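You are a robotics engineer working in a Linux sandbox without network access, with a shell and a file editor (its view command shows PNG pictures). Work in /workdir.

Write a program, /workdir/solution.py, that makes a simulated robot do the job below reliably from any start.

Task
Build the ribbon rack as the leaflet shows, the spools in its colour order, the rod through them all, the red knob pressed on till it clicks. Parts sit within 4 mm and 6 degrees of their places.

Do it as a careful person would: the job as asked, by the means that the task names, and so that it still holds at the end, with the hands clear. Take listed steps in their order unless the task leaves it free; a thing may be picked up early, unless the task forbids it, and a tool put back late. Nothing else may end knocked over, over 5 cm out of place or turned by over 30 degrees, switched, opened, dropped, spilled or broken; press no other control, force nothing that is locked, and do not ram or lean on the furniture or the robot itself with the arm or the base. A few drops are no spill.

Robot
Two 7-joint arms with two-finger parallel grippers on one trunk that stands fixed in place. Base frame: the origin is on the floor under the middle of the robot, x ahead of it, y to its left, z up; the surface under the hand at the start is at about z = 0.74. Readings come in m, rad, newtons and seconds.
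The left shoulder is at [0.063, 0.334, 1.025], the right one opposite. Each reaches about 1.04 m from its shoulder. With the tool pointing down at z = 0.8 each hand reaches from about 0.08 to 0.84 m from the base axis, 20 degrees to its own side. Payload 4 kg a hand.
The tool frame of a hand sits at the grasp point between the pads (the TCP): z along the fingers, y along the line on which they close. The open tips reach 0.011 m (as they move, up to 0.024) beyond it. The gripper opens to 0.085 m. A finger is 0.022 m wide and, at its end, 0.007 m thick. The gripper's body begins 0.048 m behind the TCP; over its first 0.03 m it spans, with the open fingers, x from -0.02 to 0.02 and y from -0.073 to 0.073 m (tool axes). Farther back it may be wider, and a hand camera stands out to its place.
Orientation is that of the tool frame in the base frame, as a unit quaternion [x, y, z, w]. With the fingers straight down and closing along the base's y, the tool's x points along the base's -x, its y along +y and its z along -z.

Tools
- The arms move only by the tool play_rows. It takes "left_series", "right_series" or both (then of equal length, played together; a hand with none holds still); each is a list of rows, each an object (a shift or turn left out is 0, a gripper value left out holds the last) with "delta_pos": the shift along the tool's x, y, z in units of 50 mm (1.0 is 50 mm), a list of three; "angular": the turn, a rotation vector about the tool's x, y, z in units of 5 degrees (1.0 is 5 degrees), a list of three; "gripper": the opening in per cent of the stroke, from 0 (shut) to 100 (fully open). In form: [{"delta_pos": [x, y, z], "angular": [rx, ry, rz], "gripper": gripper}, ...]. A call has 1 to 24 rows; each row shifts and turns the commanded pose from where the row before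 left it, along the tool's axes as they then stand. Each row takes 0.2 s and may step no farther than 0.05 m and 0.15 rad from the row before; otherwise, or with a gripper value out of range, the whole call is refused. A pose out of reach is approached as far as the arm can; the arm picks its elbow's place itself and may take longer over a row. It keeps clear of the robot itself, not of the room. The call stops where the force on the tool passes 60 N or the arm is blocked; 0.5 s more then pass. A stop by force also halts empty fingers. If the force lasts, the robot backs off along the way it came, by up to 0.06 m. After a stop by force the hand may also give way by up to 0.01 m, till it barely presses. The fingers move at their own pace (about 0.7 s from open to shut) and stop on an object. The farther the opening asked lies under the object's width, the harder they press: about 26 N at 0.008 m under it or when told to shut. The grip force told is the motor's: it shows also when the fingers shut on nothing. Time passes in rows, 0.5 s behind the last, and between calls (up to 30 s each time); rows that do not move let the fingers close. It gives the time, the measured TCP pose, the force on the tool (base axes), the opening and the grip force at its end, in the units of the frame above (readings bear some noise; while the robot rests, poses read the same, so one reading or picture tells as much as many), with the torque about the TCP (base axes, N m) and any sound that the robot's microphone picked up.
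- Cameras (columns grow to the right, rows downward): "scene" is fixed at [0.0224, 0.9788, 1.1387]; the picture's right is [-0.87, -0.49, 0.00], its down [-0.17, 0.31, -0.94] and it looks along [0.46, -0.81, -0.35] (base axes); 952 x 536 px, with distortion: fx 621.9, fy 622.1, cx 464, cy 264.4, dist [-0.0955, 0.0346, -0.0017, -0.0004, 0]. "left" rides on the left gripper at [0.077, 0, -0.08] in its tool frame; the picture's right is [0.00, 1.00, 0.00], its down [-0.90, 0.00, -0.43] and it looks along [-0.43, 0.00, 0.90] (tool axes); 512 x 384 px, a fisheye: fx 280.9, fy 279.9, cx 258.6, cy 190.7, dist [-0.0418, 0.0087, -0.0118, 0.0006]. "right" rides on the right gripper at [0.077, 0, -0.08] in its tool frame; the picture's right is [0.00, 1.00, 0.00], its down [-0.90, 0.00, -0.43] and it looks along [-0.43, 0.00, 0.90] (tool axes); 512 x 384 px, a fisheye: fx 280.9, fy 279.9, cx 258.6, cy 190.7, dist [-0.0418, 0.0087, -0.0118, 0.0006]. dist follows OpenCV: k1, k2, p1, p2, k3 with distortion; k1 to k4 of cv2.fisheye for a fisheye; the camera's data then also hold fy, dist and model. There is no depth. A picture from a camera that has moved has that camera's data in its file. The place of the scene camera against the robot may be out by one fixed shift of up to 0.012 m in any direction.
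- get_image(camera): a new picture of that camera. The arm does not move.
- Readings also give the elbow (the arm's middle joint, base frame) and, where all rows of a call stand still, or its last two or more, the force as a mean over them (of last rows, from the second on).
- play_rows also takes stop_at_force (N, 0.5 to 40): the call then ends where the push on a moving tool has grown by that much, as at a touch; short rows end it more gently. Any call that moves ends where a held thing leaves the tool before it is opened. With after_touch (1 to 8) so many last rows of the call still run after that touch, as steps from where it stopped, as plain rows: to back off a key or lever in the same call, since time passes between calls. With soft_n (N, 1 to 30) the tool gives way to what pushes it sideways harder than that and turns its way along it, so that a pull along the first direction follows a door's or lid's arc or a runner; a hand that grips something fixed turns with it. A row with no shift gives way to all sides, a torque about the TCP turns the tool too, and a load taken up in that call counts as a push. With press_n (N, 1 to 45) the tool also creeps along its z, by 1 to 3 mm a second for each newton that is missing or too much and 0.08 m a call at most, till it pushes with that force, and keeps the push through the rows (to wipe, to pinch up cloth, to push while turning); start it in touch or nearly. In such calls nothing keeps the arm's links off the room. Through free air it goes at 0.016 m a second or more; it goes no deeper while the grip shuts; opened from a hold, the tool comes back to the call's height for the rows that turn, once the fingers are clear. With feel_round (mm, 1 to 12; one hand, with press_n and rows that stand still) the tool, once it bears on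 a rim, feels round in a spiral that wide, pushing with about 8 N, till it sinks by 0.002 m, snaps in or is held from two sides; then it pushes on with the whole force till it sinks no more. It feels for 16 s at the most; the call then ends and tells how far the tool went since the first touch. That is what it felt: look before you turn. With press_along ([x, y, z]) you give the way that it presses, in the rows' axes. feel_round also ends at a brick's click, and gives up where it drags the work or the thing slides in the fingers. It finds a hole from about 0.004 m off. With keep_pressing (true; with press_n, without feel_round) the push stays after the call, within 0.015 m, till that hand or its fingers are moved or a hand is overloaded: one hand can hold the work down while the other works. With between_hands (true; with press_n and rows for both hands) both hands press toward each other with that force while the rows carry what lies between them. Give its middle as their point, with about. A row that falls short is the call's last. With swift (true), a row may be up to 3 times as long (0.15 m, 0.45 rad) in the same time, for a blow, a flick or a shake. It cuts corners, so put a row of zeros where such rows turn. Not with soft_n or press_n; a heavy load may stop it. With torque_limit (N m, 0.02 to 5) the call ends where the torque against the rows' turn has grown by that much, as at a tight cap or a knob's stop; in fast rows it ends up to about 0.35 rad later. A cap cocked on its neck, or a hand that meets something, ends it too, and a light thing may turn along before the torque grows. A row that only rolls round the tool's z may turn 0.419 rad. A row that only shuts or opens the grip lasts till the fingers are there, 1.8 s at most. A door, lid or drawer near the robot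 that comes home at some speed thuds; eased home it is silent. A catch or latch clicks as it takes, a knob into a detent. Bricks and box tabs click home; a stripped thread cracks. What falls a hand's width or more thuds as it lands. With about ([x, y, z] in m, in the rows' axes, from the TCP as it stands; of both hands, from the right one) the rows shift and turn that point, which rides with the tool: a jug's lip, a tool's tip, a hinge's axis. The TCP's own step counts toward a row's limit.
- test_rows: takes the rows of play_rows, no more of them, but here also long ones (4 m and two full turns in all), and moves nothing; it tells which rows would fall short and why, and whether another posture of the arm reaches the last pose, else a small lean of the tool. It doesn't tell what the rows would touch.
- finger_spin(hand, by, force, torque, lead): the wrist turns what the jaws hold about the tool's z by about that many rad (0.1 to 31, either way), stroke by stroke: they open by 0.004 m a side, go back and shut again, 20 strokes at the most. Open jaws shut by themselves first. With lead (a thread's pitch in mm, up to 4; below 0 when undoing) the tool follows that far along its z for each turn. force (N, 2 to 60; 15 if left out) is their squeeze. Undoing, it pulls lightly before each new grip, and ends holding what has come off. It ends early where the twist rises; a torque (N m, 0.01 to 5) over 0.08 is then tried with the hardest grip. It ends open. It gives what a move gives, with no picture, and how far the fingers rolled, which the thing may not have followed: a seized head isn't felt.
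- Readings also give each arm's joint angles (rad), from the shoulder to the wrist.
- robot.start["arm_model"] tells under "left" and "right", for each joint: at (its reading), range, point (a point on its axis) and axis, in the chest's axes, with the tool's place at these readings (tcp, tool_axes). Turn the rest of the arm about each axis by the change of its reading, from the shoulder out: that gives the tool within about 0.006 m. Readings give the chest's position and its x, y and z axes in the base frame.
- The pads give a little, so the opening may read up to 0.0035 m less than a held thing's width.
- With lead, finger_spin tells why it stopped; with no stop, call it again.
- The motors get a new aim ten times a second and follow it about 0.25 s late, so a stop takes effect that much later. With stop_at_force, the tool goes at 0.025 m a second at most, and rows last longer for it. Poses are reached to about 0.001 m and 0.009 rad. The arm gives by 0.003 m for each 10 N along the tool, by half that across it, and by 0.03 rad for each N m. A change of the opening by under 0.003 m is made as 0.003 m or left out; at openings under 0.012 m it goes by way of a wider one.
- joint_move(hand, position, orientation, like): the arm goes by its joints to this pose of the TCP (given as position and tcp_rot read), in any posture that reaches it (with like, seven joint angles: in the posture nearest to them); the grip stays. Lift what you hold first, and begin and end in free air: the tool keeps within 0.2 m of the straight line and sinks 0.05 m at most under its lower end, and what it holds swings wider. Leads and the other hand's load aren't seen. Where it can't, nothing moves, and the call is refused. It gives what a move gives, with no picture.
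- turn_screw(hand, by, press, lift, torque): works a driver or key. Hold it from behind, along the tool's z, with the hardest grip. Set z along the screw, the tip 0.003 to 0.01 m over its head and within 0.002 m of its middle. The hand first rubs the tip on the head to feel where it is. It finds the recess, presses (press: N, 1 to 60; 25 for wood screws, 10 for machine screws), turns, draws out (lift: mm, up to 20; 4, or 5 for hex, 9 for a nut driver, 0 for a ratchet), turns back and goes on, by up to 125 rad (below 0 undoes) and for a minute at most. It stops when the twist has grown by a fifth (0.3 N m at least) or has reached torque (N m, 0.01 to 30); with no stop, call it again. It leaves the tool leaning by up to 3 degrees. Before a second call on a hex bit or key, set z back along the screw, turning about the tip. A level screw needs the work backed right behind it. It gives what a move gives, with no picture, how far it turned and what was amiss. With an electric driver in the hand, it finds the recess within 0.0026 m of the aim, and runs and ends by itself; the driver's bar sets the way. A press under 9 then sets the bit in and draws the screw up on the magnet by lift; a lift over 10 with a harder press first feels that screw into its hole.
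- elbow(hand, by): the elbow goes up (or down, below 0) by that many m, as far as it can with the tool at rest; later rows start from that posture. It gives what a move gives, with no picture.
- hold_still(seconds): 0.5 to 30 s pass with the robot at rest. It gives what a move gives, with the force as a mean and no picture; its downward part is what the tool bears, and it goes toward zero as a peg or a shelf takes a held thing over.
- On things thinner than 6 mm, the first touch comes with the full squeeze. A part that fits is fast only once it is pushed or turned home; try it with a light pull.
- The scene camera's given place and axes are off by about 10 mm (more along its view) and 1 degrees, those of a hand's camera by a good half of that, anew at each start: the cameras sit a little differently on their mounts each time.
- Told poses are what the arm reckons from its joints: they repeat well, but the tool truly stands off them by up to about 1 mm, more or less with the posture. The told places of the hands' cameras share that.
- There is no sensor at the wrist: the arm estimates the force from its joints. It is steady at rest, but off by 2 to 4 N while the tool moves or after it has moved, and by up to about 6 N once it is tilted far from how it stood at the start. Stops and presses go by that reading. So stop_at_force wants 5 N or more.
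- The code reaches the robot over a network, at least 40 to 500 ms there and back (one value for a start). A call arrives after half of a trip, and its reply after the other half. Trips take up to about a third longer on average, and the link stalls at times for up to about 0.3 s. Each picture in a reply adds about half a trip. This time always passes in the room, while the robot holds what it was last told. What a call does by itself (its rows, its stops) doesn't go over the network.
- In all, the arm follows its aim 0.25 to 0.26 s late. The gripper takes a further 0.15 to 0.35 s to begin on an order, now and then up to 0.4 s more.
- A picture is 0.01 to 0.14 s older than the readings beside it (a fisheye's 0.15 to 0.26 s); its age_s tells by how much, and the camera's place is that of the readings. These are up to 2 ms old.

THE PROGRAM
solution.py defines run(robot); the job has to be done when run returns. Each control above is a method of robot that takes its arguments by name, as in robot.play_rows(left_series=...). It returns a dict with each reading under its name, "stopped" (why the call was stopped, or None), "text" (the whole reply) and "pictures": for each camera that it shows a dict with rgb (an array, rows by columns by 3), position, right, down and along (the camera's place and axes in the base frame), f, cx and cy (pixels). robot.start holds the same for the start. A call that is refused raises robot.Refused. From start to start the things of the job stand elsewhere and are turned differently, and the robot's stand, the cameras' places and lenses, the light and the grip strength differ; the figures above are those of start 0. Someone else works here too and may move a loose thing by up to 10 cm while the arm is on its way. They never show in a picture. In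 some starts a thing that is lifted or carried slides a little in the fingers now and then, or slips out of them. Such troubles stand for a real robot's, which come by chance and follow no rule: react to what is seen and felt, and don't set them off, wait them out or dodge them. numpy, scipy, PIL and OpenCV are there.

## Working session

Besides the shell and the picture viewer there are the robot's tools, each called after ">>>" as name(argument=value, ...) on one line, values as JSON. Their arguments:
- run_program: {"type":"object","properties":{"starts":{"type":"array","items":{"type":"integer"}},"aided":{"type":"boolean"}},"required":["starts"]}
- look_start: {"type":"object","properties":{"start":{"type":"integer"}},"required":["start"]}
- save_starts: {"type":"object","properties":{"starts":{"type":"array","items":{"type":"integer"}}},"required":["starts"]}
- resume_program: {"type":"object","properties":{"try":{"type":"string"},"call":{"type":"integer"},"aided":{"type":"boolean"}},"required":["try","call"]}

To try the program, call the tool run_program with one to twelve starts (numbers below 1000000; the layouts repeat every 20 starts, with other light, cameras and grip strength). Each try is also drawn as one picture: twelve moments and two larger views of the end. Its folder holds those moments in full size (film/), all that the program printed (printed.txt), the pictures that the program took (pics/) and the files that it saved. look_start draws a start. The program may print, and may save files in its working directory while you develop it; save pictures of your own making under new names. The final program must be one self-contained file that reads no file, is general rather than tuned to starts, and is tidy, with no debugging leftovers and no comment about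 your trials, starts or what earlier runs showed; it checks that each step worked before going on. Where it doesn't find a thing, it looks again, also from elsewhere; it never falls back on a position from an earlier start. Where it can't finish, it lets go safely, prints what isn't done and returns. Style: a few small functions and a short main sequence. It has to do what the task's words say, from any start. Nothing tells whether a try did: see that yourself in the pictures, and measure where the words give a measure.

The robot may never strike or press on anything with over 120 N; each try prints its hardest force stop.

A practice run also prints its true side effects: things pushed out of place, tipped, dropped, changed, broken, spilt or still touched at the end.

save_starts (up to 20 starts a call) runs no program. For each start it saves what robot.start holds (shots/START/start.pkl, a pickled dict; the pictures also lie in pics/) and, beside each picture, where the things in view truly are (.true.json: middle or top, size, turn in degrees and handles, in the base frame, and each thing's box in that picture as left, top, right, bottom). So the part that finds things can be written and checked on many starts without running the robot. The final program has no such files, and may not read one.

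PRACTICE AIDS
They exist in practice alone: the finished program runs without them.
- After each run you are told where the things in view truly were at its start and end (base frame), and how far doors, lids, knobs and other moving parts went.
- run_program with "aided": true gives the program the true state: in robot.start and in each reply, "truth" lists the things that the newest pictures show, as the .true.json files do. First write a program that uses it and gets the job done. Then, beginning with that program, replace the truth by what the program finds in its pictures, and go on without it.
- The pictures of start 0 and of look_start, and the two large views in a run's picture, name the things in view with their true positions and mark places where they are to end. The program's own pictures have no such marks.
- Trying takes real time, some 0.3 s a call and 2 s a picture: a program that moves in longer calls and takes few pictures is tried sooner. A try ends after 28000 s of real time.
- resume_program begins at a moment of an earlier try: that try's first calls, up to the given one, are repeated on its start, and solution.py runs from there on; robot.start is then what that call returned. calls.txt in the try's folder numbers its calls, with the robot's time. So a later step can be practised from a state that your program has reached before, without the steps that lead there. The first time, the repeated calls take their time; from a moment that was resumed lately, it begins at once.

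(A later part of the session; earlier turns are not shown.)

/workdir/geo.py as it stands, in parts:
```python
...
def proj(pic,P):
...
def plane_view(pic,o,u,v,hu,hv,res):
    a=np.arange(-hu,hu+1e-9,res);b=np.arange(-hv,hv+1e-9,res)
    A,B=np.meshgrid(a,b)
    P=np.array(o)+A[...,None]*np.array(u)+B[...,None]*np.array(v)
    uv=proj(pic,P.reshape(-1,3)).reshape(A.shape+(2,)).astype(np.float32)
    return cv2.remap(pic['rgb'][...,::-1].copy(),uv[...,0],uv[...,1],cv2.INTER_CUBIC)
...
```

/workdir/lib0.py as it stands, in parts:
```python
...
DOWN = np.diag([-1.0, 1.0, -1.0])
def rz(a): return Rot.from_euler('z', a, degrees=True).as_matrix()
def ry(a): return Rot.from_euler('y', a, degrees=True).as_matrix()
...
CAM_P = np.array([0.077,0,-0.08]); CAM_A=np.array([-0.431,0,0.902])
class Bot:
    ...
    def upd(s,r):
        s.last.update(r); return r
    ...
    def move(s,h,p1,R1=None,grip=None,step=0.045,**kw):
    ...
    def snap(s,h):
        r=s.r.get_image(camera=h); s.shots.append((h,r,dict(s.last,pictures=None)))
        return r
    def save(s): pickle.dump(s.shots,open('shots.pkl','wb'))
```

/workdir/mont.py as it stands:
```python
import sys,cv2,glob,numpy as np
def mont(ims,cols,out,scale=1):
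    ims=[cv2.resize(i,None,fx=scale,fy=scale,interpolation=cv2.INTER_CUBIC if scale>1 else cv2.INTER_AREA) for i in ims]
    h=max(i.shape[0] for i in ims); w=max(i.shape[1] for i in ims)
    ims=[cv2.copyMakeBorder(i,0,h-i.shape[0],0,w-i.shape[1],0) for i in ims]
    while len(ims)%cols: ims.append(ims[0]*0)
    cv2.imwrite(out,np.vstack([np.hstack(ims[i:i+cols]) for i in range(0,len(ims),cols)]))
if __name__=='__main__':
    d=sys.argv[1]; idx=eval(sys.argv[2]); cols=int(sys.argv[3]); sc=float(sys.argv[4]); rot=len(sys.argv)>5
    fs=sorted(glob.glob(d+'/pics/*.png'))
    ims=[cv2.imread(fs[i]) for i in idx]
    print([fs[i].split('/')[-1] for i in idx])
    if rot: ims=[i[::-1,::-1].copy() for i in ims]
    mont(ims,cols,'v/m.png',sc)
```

View /workdir/v/m1.png

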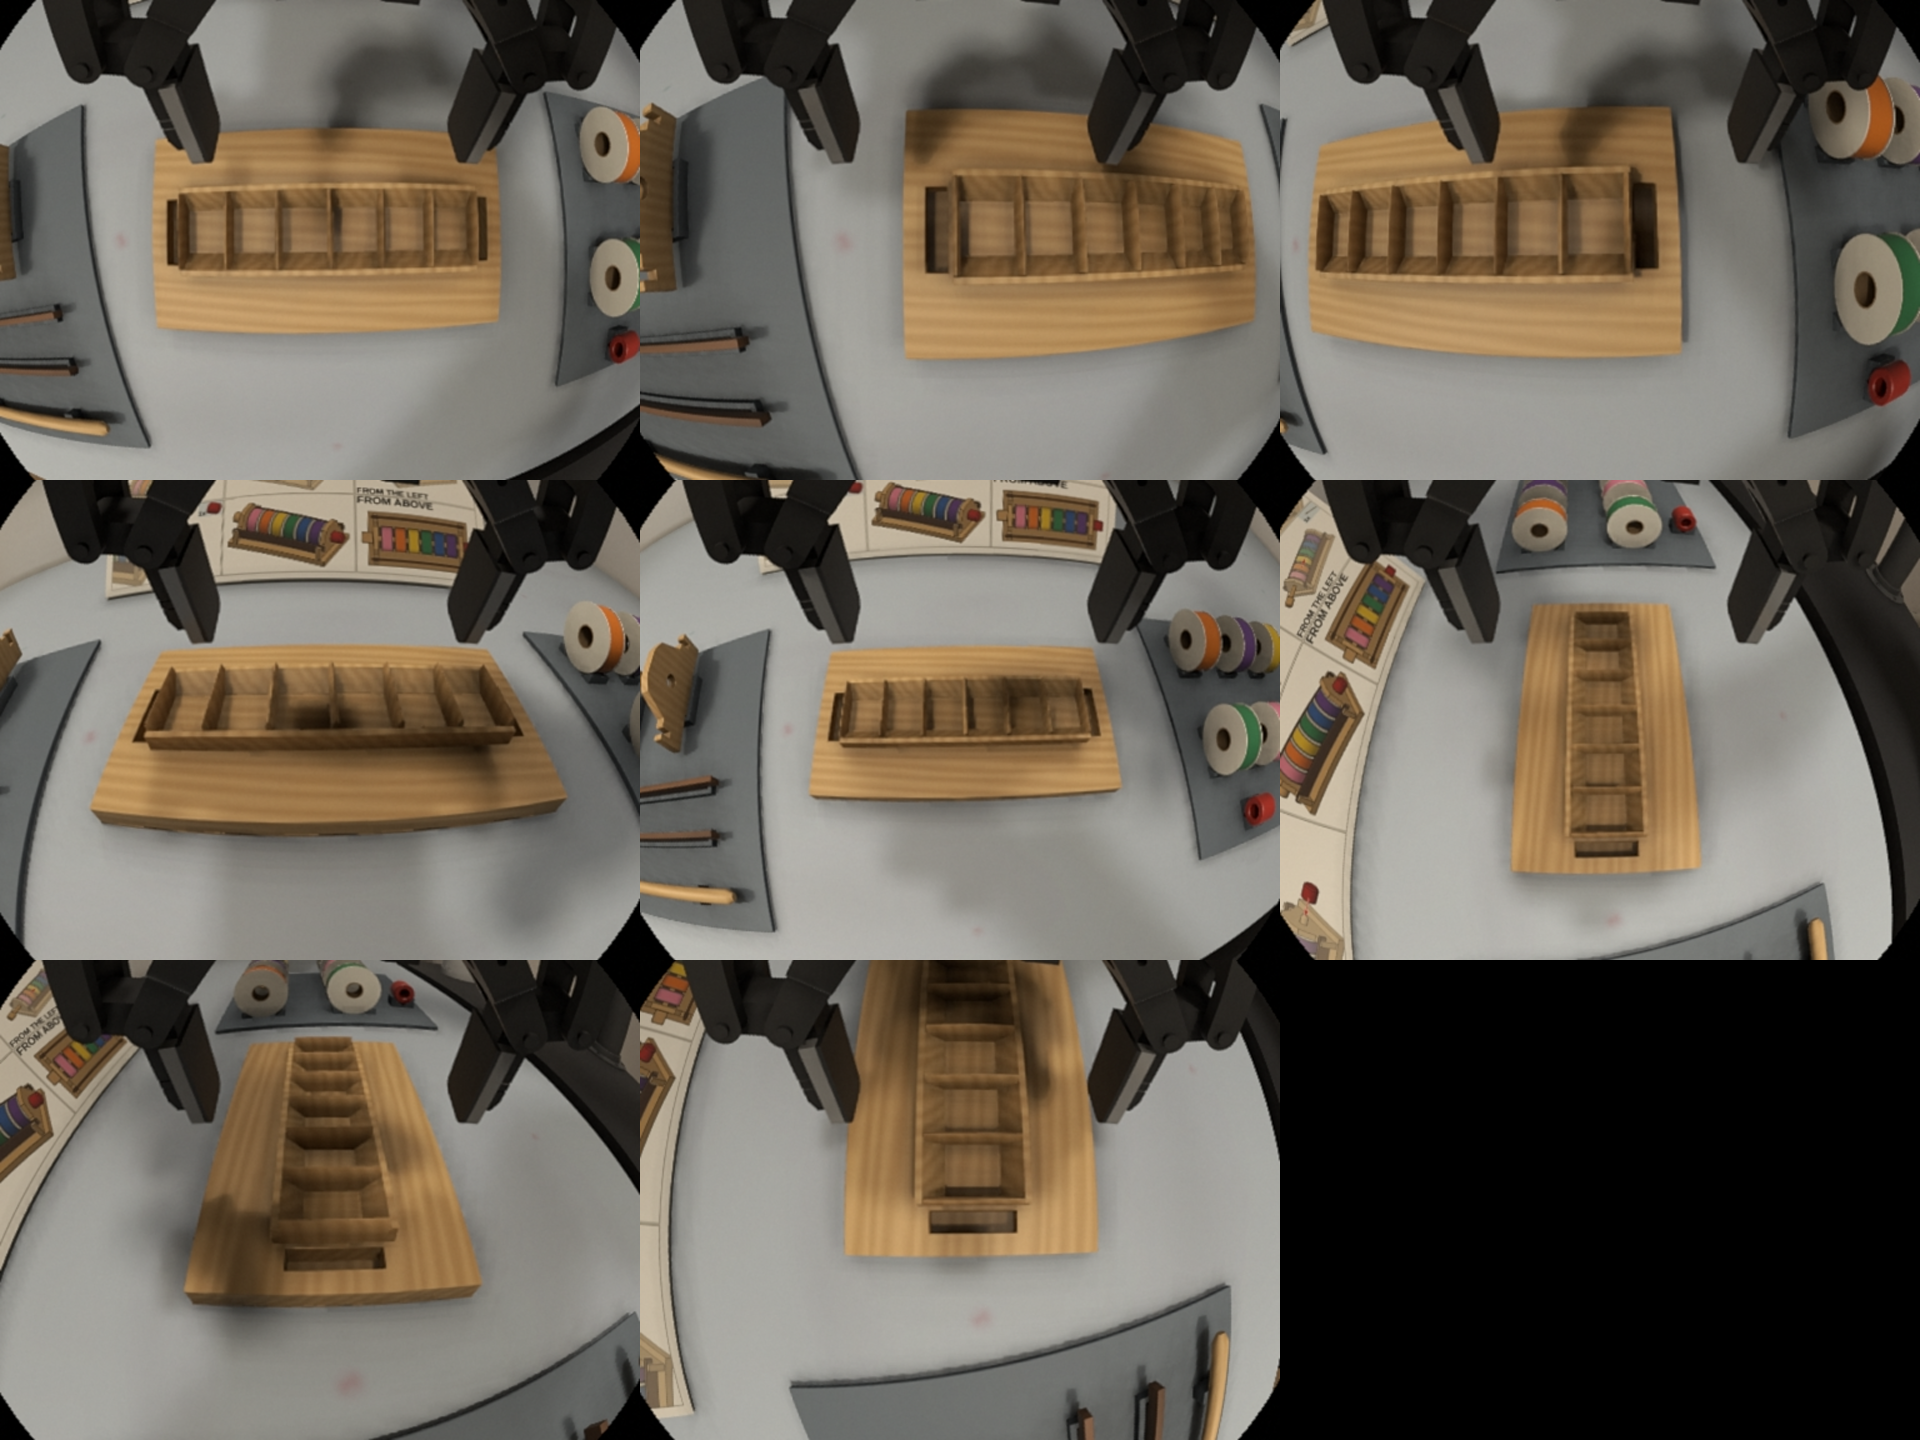

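View /workdir/v/m2.png

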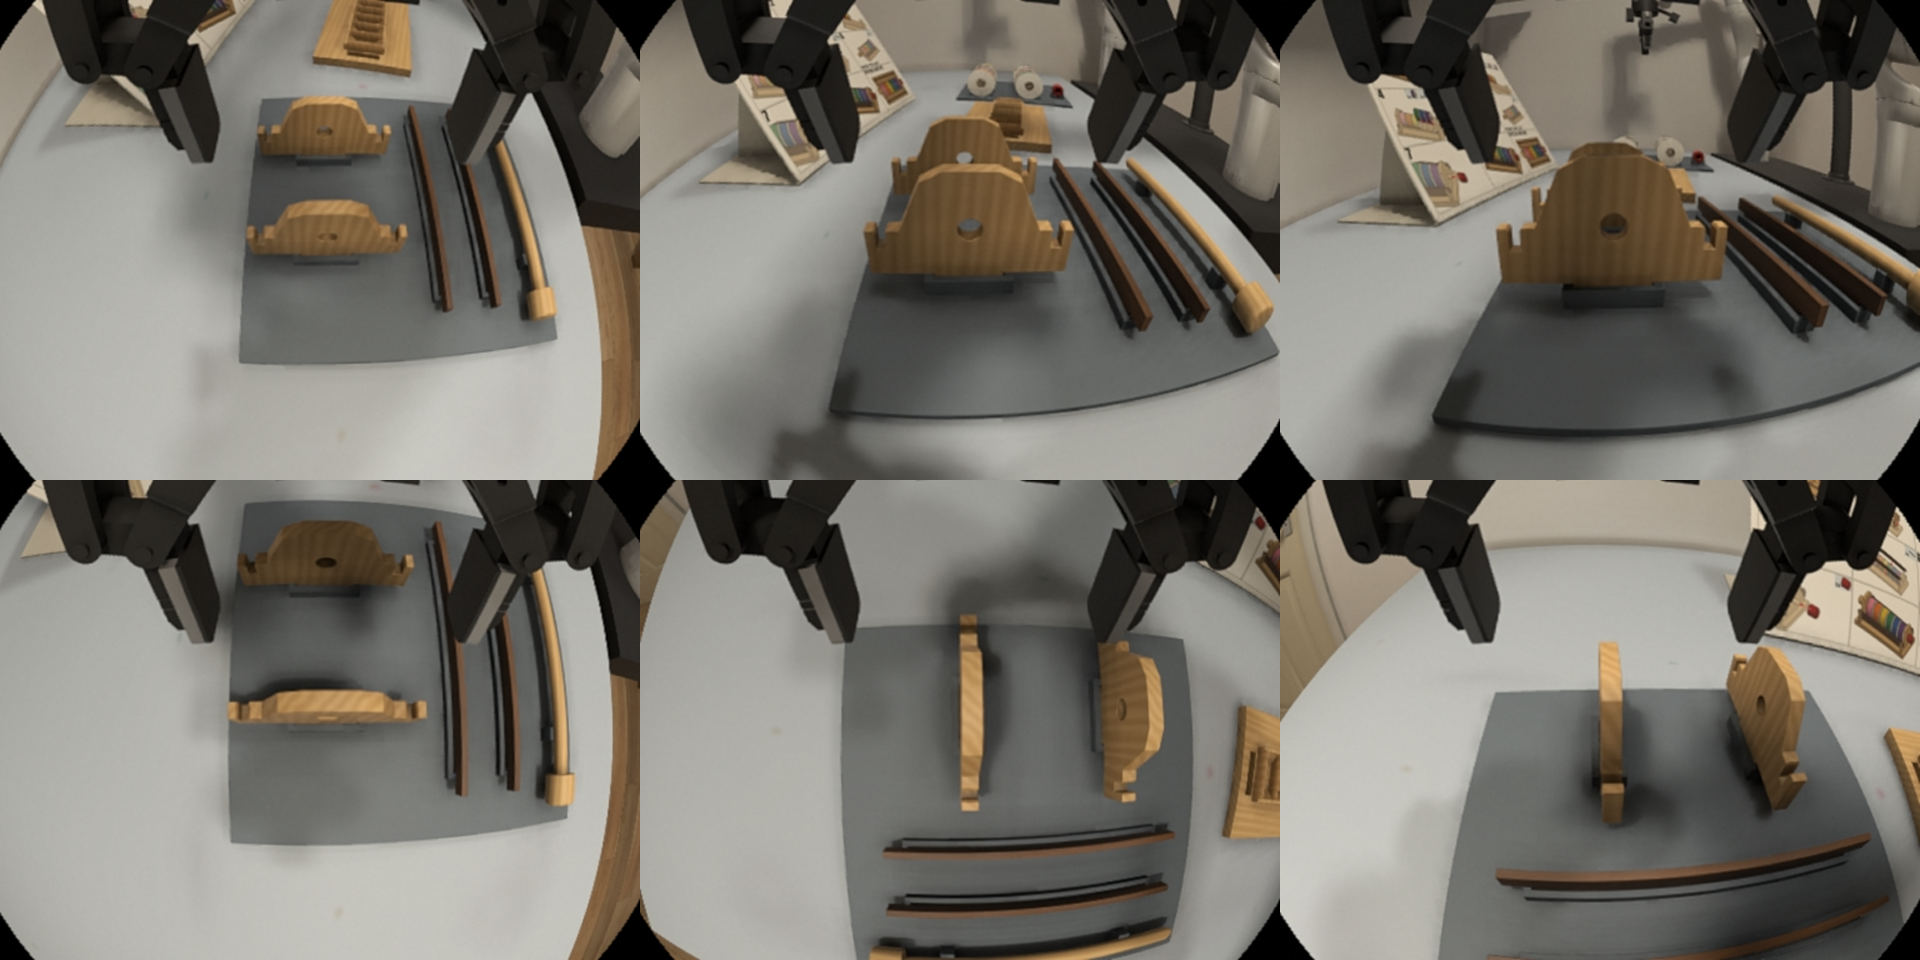

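```bash
cd /workdir && python3 mont.py runs/003_start0 "[17,18,20,21,22,23,24,25,26]" 3 1.25 r
```

```text
['038_left.png', '041_left.png', '046_left.png', '048_left.png', '051_left.png', '053_left.png', '057_right.png', '059_right.png', '062_right.png']
```

View /workdir/v/m.png

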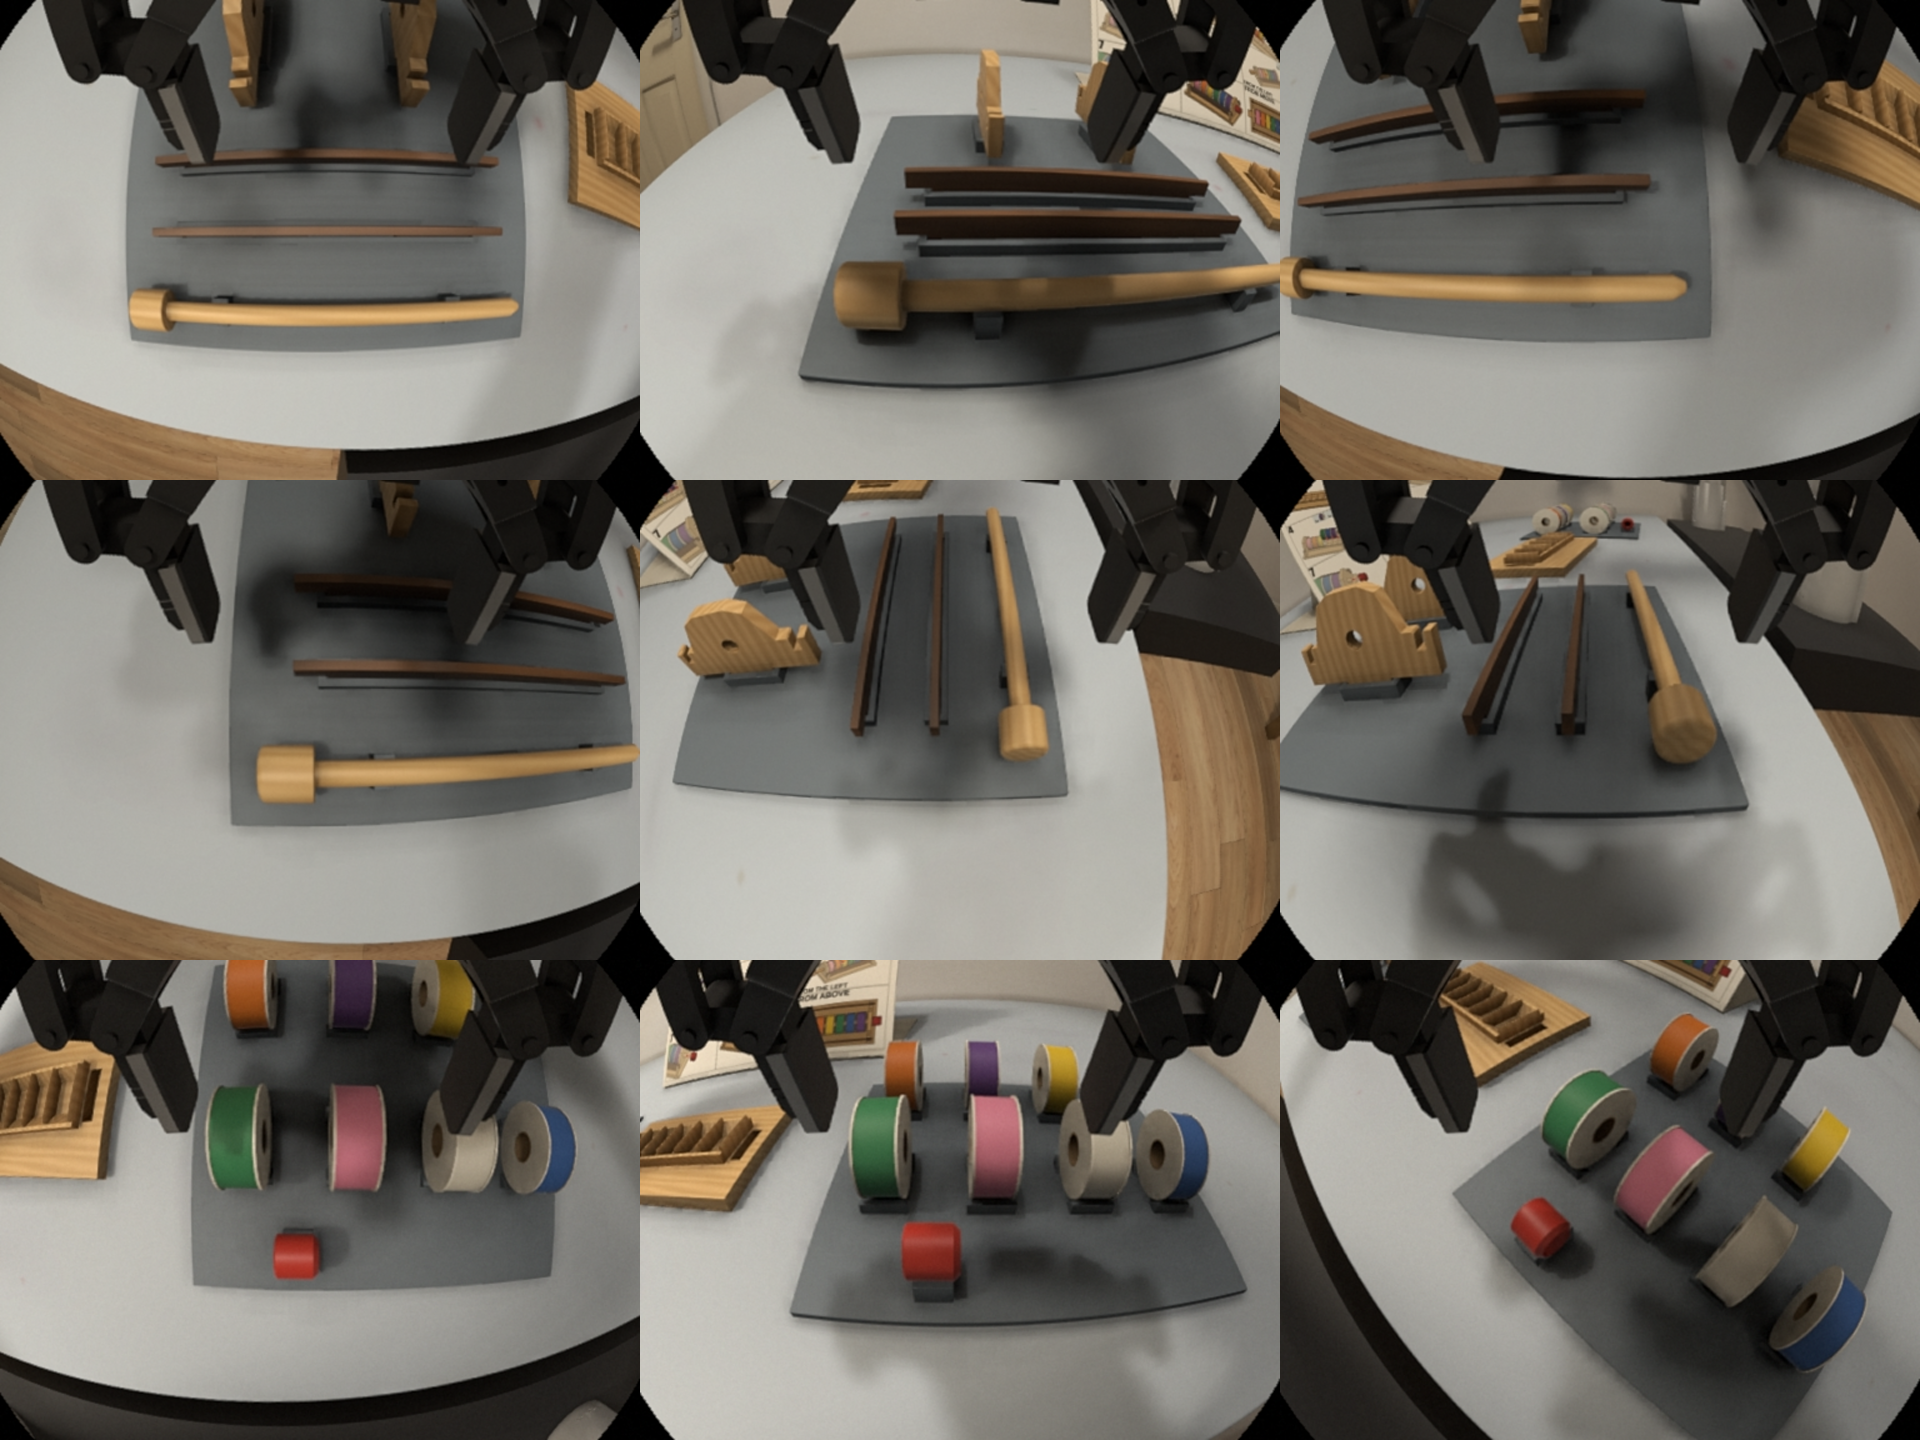

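View /workdir/runs/003_start0/film.png

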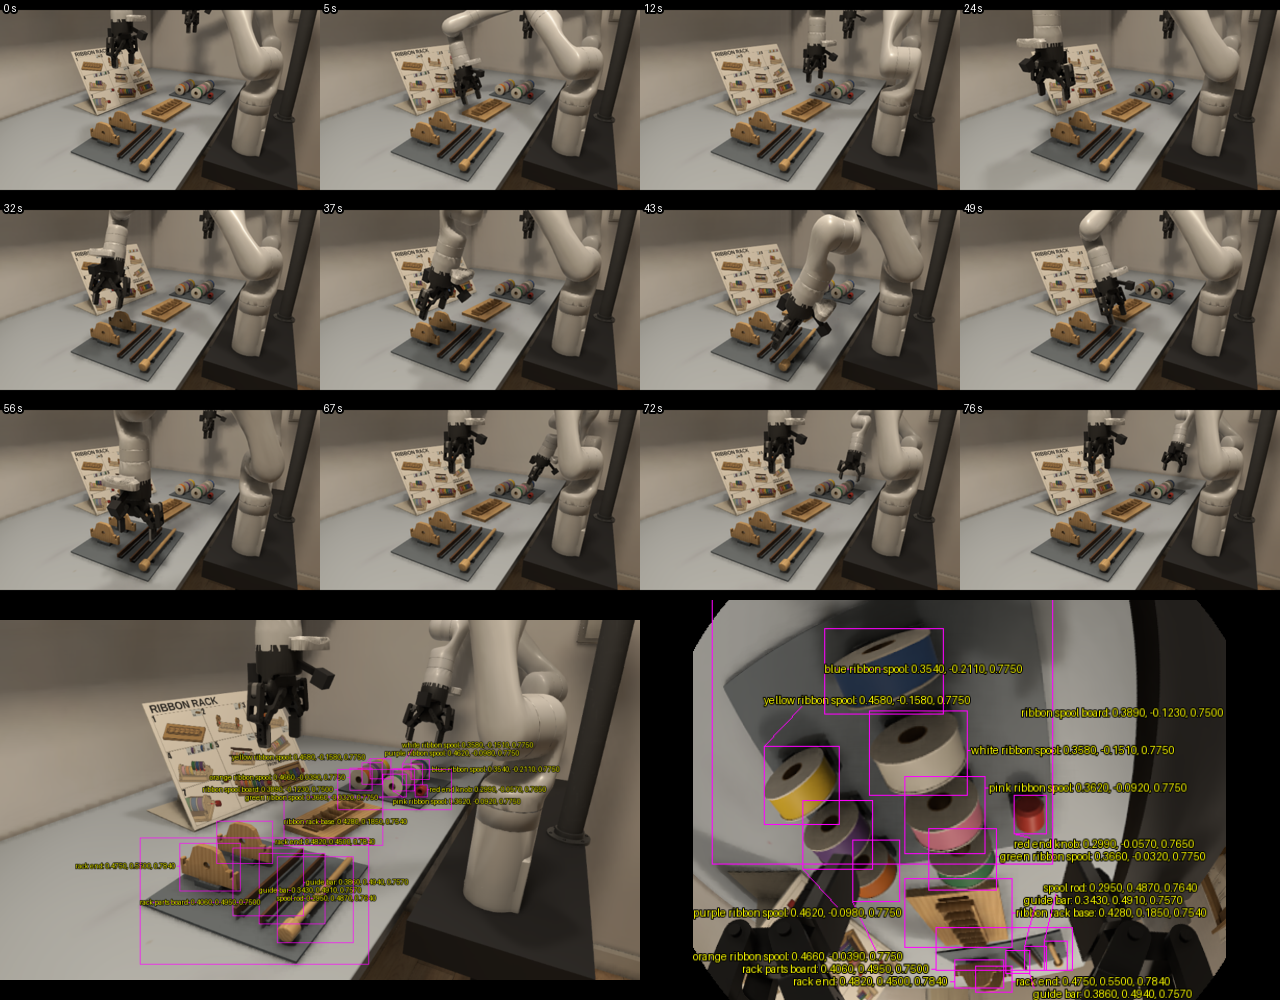

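```bash
cd /workdir
cat > cal0.py <<'E'
import pickle,numpy as np,cv2
from geo import *; from lib0 import *; from mont import mont
from scipy.optimize import least_squares
from scipy.ndimage import map_coordinates, gaussian_filter1d
def fix(pic,m):
    A=np.array([pic['right'],pic['down'],pic['along']]); q=dict(pic)
    q['position']=pic['position']+m[:3]@A
    q['right'],q['down'],q['along']=Rot.from_rotvec(m[3:6]).as_matrix().T@A
    if len(m)>6: q['f']=pic['f']*(1+m[6]);q['fy']=pic['fy']*(1+m[6]);q['cx']=pic['cx']+m[7]*280;q['cy']=pic['cy']+m[8]*280
    return q
def rect(hx,hy,n=40):
    P=[];N=[]
    t=np.linspace(-0.93,0.93,n)
    for s in(-1,1):
        P+=[np.c_[s+0*t,t],np.c_[t,s+0*t]];N+=[np.c_[s+0*t,0*t],np.c_[0*t,s+0*t]]
    return np.vstack(P),np.vstack(N)
def world(U,o):
    return np.c_[U*o[4:6],np.zeros(len(U))]@rz(np.degrees(o[3])).T+o[:3]
if __name__=='__main__':
    S=pickle.load(open('runs/003_start0/shots.pkl','rb'))
    pics=[r['pictures'][h] for h,r,l in S if h=='left']
    U,N=rect(1,1)
    x=np.r_[np.zeros(9),0.428,0.185,0.752,np.radians(-7),0.062,0.112, 0.406,0.495,0.744,np.radians(4),0.14,0.14]
    for w in (14,10,5,3,2,2):
        obs=[]
        for i,p in enumerate(pics):
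            k=0 if i<8 else 1
            o=x[9+6*k:15+6*k];q=fix(p,x[:9]);rgb=p['rgb'].astype(float)
            ch=(rgb[...,0]-rgb[...,2]) if k==0 else -rgb.mean(2)
            W=world(U,o);uv=proj(q,W);t=proj(q,world(U+0.001*N[:,::-1],o))-uv;n=np.c_[t[:,1],-t[:,0]];n/=np.linalg.norm(n,axis=1)[:,None]
            n*=np.sign(((proj(q,world(U+0.001*N,o))-uv)*n).sum(1))[:,None]
            NW=np.c_[N,np.zeros(len(N))]@rz(np.degrees(o[3])).T
            back=((q['position']-W)*NW).sum(1)<0
            s=np.arange(-w-2,w+2.01,0.25);G=uv[:,None]+s[None,:,None]*n[:,None]
            pr=map_coordinates(ch,[G[...,1],G[...,0]],order=1);lum=map_coordinates(rgb.mean(2),[G[...,1],G[...,0]],order=1)
            g=-gaussian_filter1d(pr,3,axis=1,order=1)*4;j=np.clip(g.argmax(1),1,len(s)-2);a=np.arange(len(j))
            d=s[j]+0.25*0.5*(g[a,j-1]-g[a,j+1])/(g[a,j-1]-2*g[a,j]+g[a,j+1]-1e-9)
            ok=back&(g[a,j]>8)&(lum.min(1)>50)&(abs(d)<w)
            obs.append((i,k,U[ok],(uv+d[:,None]*n)[ok],n[ok]))
        def res(x,sep=False):
            R=[((proj(fix(pics[i],x[:9]),world(u,x[9+6*k:15+6*k]))-e)*n).sum(1) for i,k,u,e,n in obs]
            return R if sep else np.r_[np.concatenate(R),(x[6:9]*(1e4 if w>3 else 1))]
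        x=least_squares(res,x,loss='soft_l1',f_scale=0.3,x_scale=0.001).x
        print(w,np.round(x*1000,2))
    for r in res(x,True): print(len(r),np.round(np.median(abs(r)),2),end=' | ')
    np.save('m003.npy',x)
E
python3 cal0.py
```

```text
14 [ 7.8500e+00 -4.4400e+00 -3.0800e+00  4.3800e+00 -6.0000e-02  9.2000e+00
 -1.0000e-02  0.0000e+00 -0.0000e+00  4.2858e+02  1.8494e+02  7.5332e+02
 -1.1603e+02  6.1910e+01  1.1208e+02  4.0647e+02  4.9497e+02  7.4465e+02
  7.0560e+01  1.4013e+02  1.4036e+02]
10 [ 7.5800e+00 -4.6500e+00 -3.6300e+00  4.2800e+00 -2.1000e-01  8.2100e+00
 -0.0000e+00  0.0000e+00 -0.0000e+00  4.2844e+02  1.8472e+02  7.5355e+02
 -1.1546e+02  6.1960e+01  1.1210e+02  4.0638e+02  4.9474e+02  7.4472e+02
  7.1230e+01  1.4022e+02  1.4059e+02]
5 [ 7.4100e+00 -4.5500e+00 -3.2400e+00  4.8300e+00  6.8000e-01  8.1500e+00
 -0.0000e+00  0.0000e+00 -0.0000e+00  4.2848e+02  1.8479e+02  7.5329e+02
 -1.1507e+02  6.1930e+01  1.1208e+02  4.0639e+02  4.9488e+02  7.4461e+02
  7.1490e+01  1.4018e+02  1.4039e+02]
3 [   7.44   -4.66   -2.71    8.33    1.51    8.3    -1.12    0.79   -3.66
  428.5   184.82  753.16 -115.35   61.9   112.04  406.41  494.86  744.57
   71.34  140.11  140.33]
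2 [   7.48   -4.72   -2.56    8.24    1.81    8.34   -1.34    1.17   -3.75
  428.49  184.84  753.09 -115.19   61.91  112.02  406.41  494.88  744.53
   71.25  140.11  140.32]
2 [   7.48   -4.72   -2.54    8.3     1.85    8.35   -1.4     1.2    -3.79
  428.49  184.85  753.09 -115.19   61.91  112.02  406.41  494.88  744.53
   71.24  140.11  140.32]
142 0.49 | 148 0.47 | 135 0.11 | 120 0.19 | 120 0.15 | 120 0.15 | 92 1.08 | 94 0.39 | 93 0.25 | 53 0.41 | 27 0.61 | 131 0.34 | 103 0.24 | 85 0.48 | 90 0.16 | 96 0.16 | 81 0.17 | 86 0.18 | 96 0.15 | 80 0.13 | 70 0.16 | 
```

```bash
cd /workdir && cat > meas.py <<'E'
from cal0 import *
def grid(im,hu,hv,res,step=0.01):
    im=np.clip(im*1.25,0,255).astype(np.uint8)
    for a in np.arange(-0.2,0.2,step):
        x=int(round((a+hu)/res));y=int(round((a+hv)/res))
        cv2.putText(im,str(int(round(a*1000))),(x-8,12),0,0.35,(255,255,0),1);cv2.putText(im,str(int(round(a*1000))),(0,y+4),0,0.35,(255,255,0),1)
        for b in np.arange(-0.2,0.2,step):
            cv2.drawMarker(im,(x,int(round((b+hv)/res))),(255,255,0),cv2.MARKER_CROSS,4,1)
    return im
def pv(p,o,u,v,hu,hv,res=0.000125): return grid(plane_view(p,o,u,v,hu,hv,res),hu,hv,res)
if __name__=='__main__':
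    S=pickle.load(open('runs/003_start0/shots.pkl','rb'));x=np.load('m003.npy')
    pics=[fix(r['pictures'][h],x[:9]) for h,r,l in S if h=='left']
    B=x[9:12];R=rz(np.degrees(x[12]));Q=rz(np.degrees(x[18]))
    ims=[pv(pics[2],B+R@[0,-0.07,0],-R[:,1],-R[:,0],0.06,0.04),pv(pics[2],B+R@[0,-0.07,0.016],-R[:,1],-R[:,0],0.06,0.04)]
    E=np.array([0.475,0.55,0.784])+Q@[0,0.005,0]
    ims+=[pv(pics[10],E,-Q[:,0],[0,0,-1],0.06,0.04),pv(pics[7],B+R@[0,0.08,0],-R[:,1],-R[:,0],0.06,0.04)]
    r=np.array([0.295,0.487,0.764])
    ims+=[np.vstack([pv(pics[17],r+Q@[0,-0.08,0],-Q[:,1],-Q[:,0],0.06,0.02),pv(pics[18],r+Q@[0,0.08,0],-Q[:,1],-Q[:,0],0.06,0.02)])]
    ims+=[pv(pics[2],[0.366,-0.020,0.775],[-1,0.07,0],[0,0,-1],0.06,0.04)]
    mont(ims,2,'v/m.png',0.85)
E
python3 meas.py
```

```text
(no output)
```

View /workdir/v/m.png

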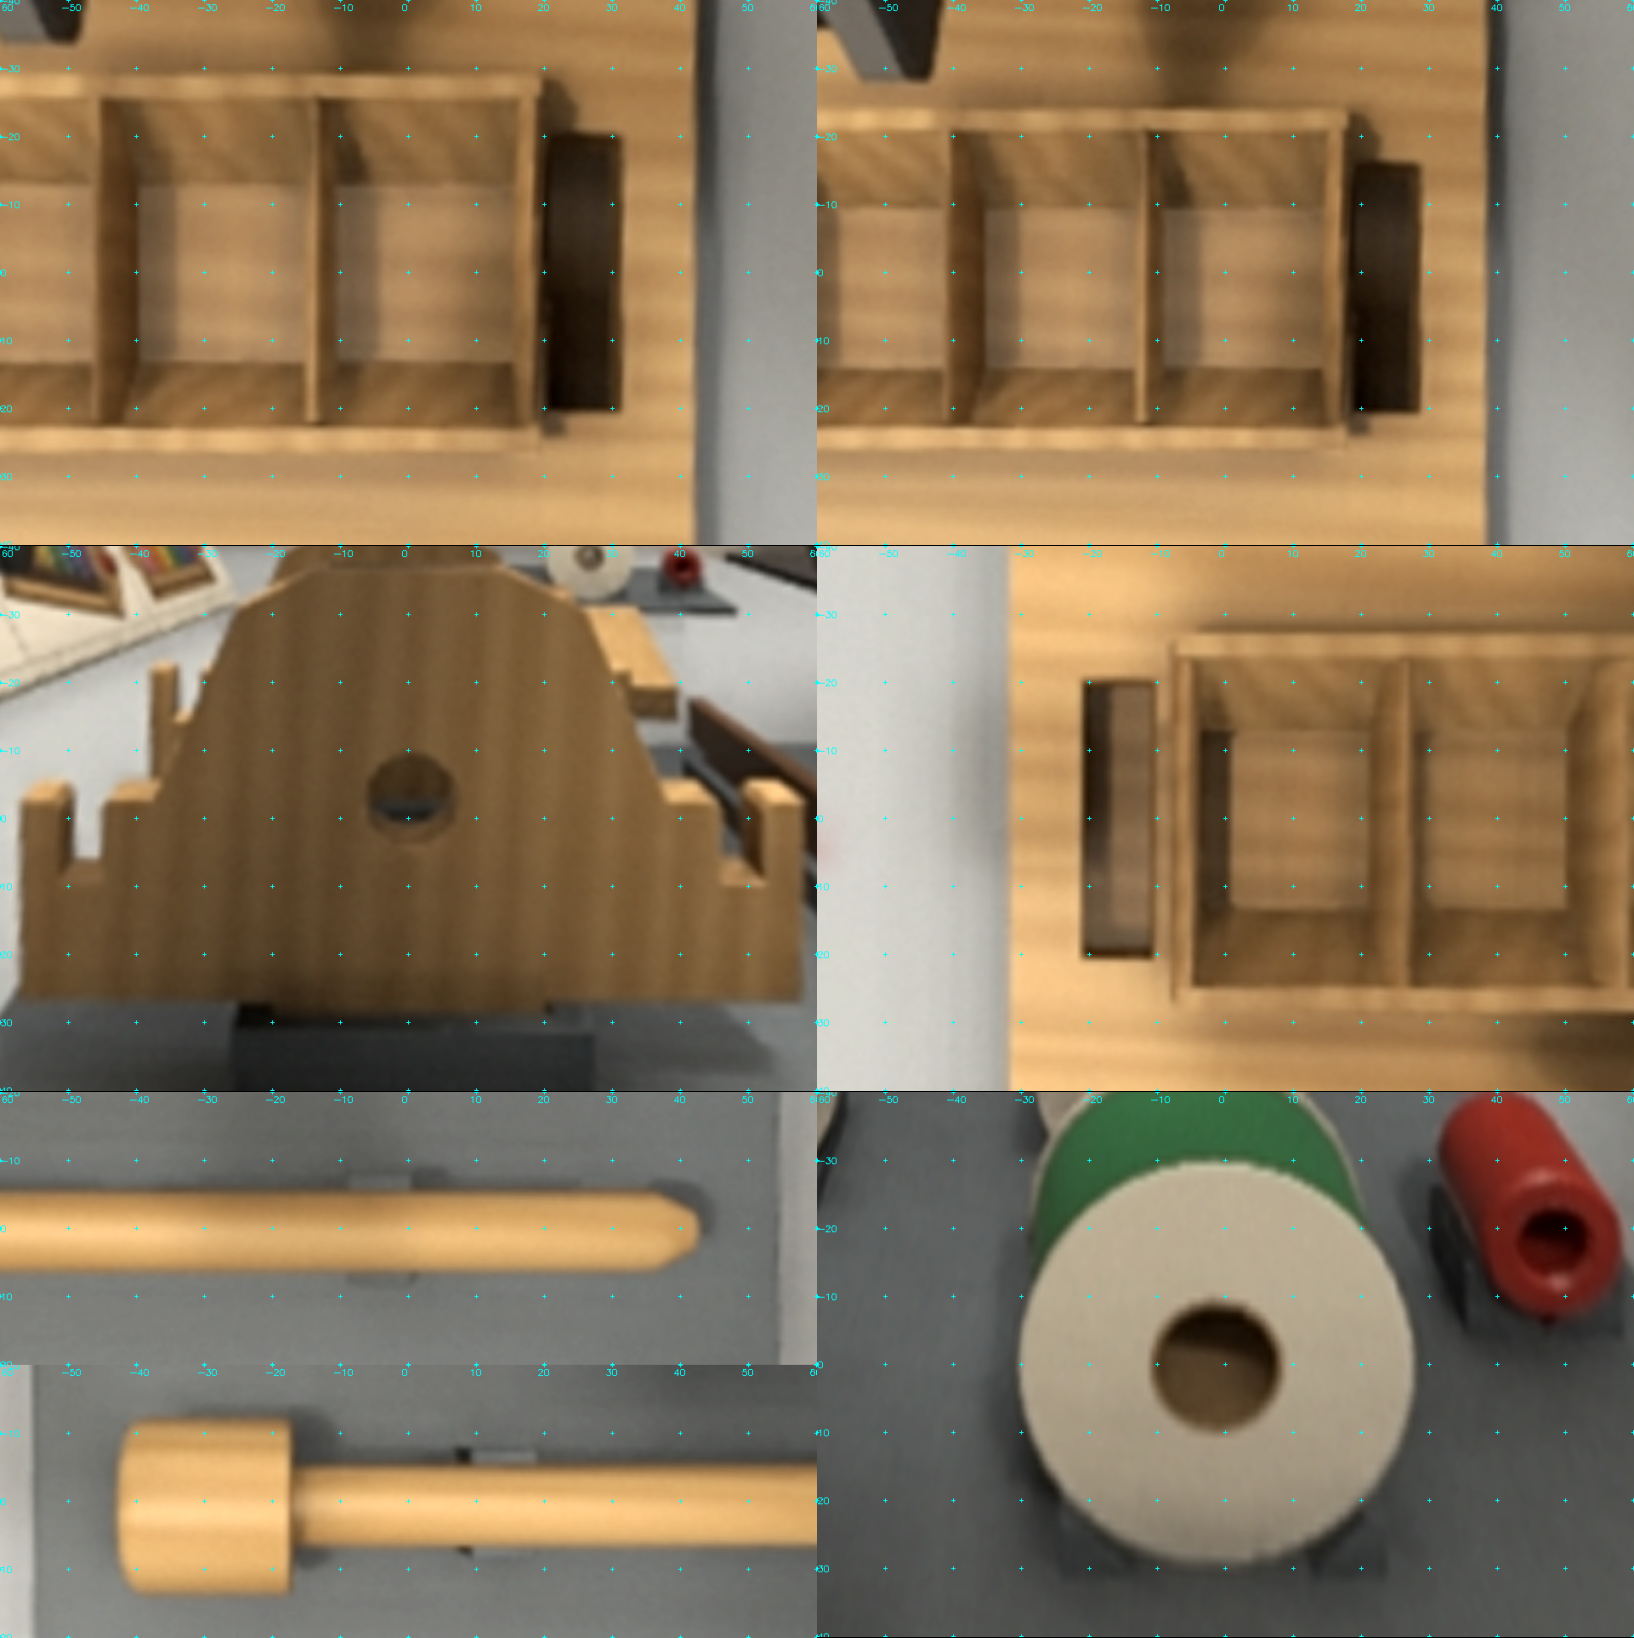

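```bash
cd /workdir
cat lib0.py > solution.py; cat >> solution.py <<'E'
def yaw_of(R): return np.degrees(np.arctan2(-R[0,1],R[1,1]))
def run(robot):
    b=Bot(robot)
    T={t['name']:t for t in robot.start['truth']}
    B=np.array(T['ribbon rack base']['centre']);th=T['ribbon rack base']['yaw']+90
    for h,s in (('left',1),('right',-1)):
        q=b.last[h+'_joint angles'][6]; d=np.sign(q)*s
        p=np.array([0.5,B[1]+s*0.27,1.06])
        b.move(h,p,rz(d*90)@DOWN); r=b.move(h,p,rz(180)@DOWN)
        print(q,b.last[h+'_joint angles'],b.last[h+'_elbow'],'truth' in r)
        b.upd(robot.elbow(hand=h,by=0.1))
        print(b.last[h+'_joint angles'],b.last[h+'_elbow'])
    b.snap('left');b.snap('right')
    for h,s in (('left',1),('right',-1)):
        for yaw,pitch,d in ((180,0,0.3),(110,0,0.27),(180,-20,0.22),(180,20,0.22),(250,0,0.27),(270+th,-15,0.25)):
            R=rz(yaw)@ry(-pitch)@DOWN
            p=B-R@CAM_A*d-R@CAM_P+R[:,0]*0.02
            b.move(h,p,R); b.snap(h)
        if h=='left':
            for i in range(4): b.move(h,p,R)
        b.move(h,[0.5,B[1]+s*0.27,1.06],rz(180)@DOWN)
    for h,s in (('left',1),('right',-1)):
        b.move(h,[0.55,B[1]+s*0.55,0.95],rz(180-s*80)@DOWN)
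        b.move(h,[0.55,B[1]+s*0.55,0.85])
        for g in (100,70,30,12,0):
            b.upd(robot.play_rows(**{h+'_series':[{'gripper':g}]})); print(g,b.last[h+'_grip_width'],b.last['clock'],end='; '); b.snap(h)
    b.save()
E
```

```text
(no output)
```

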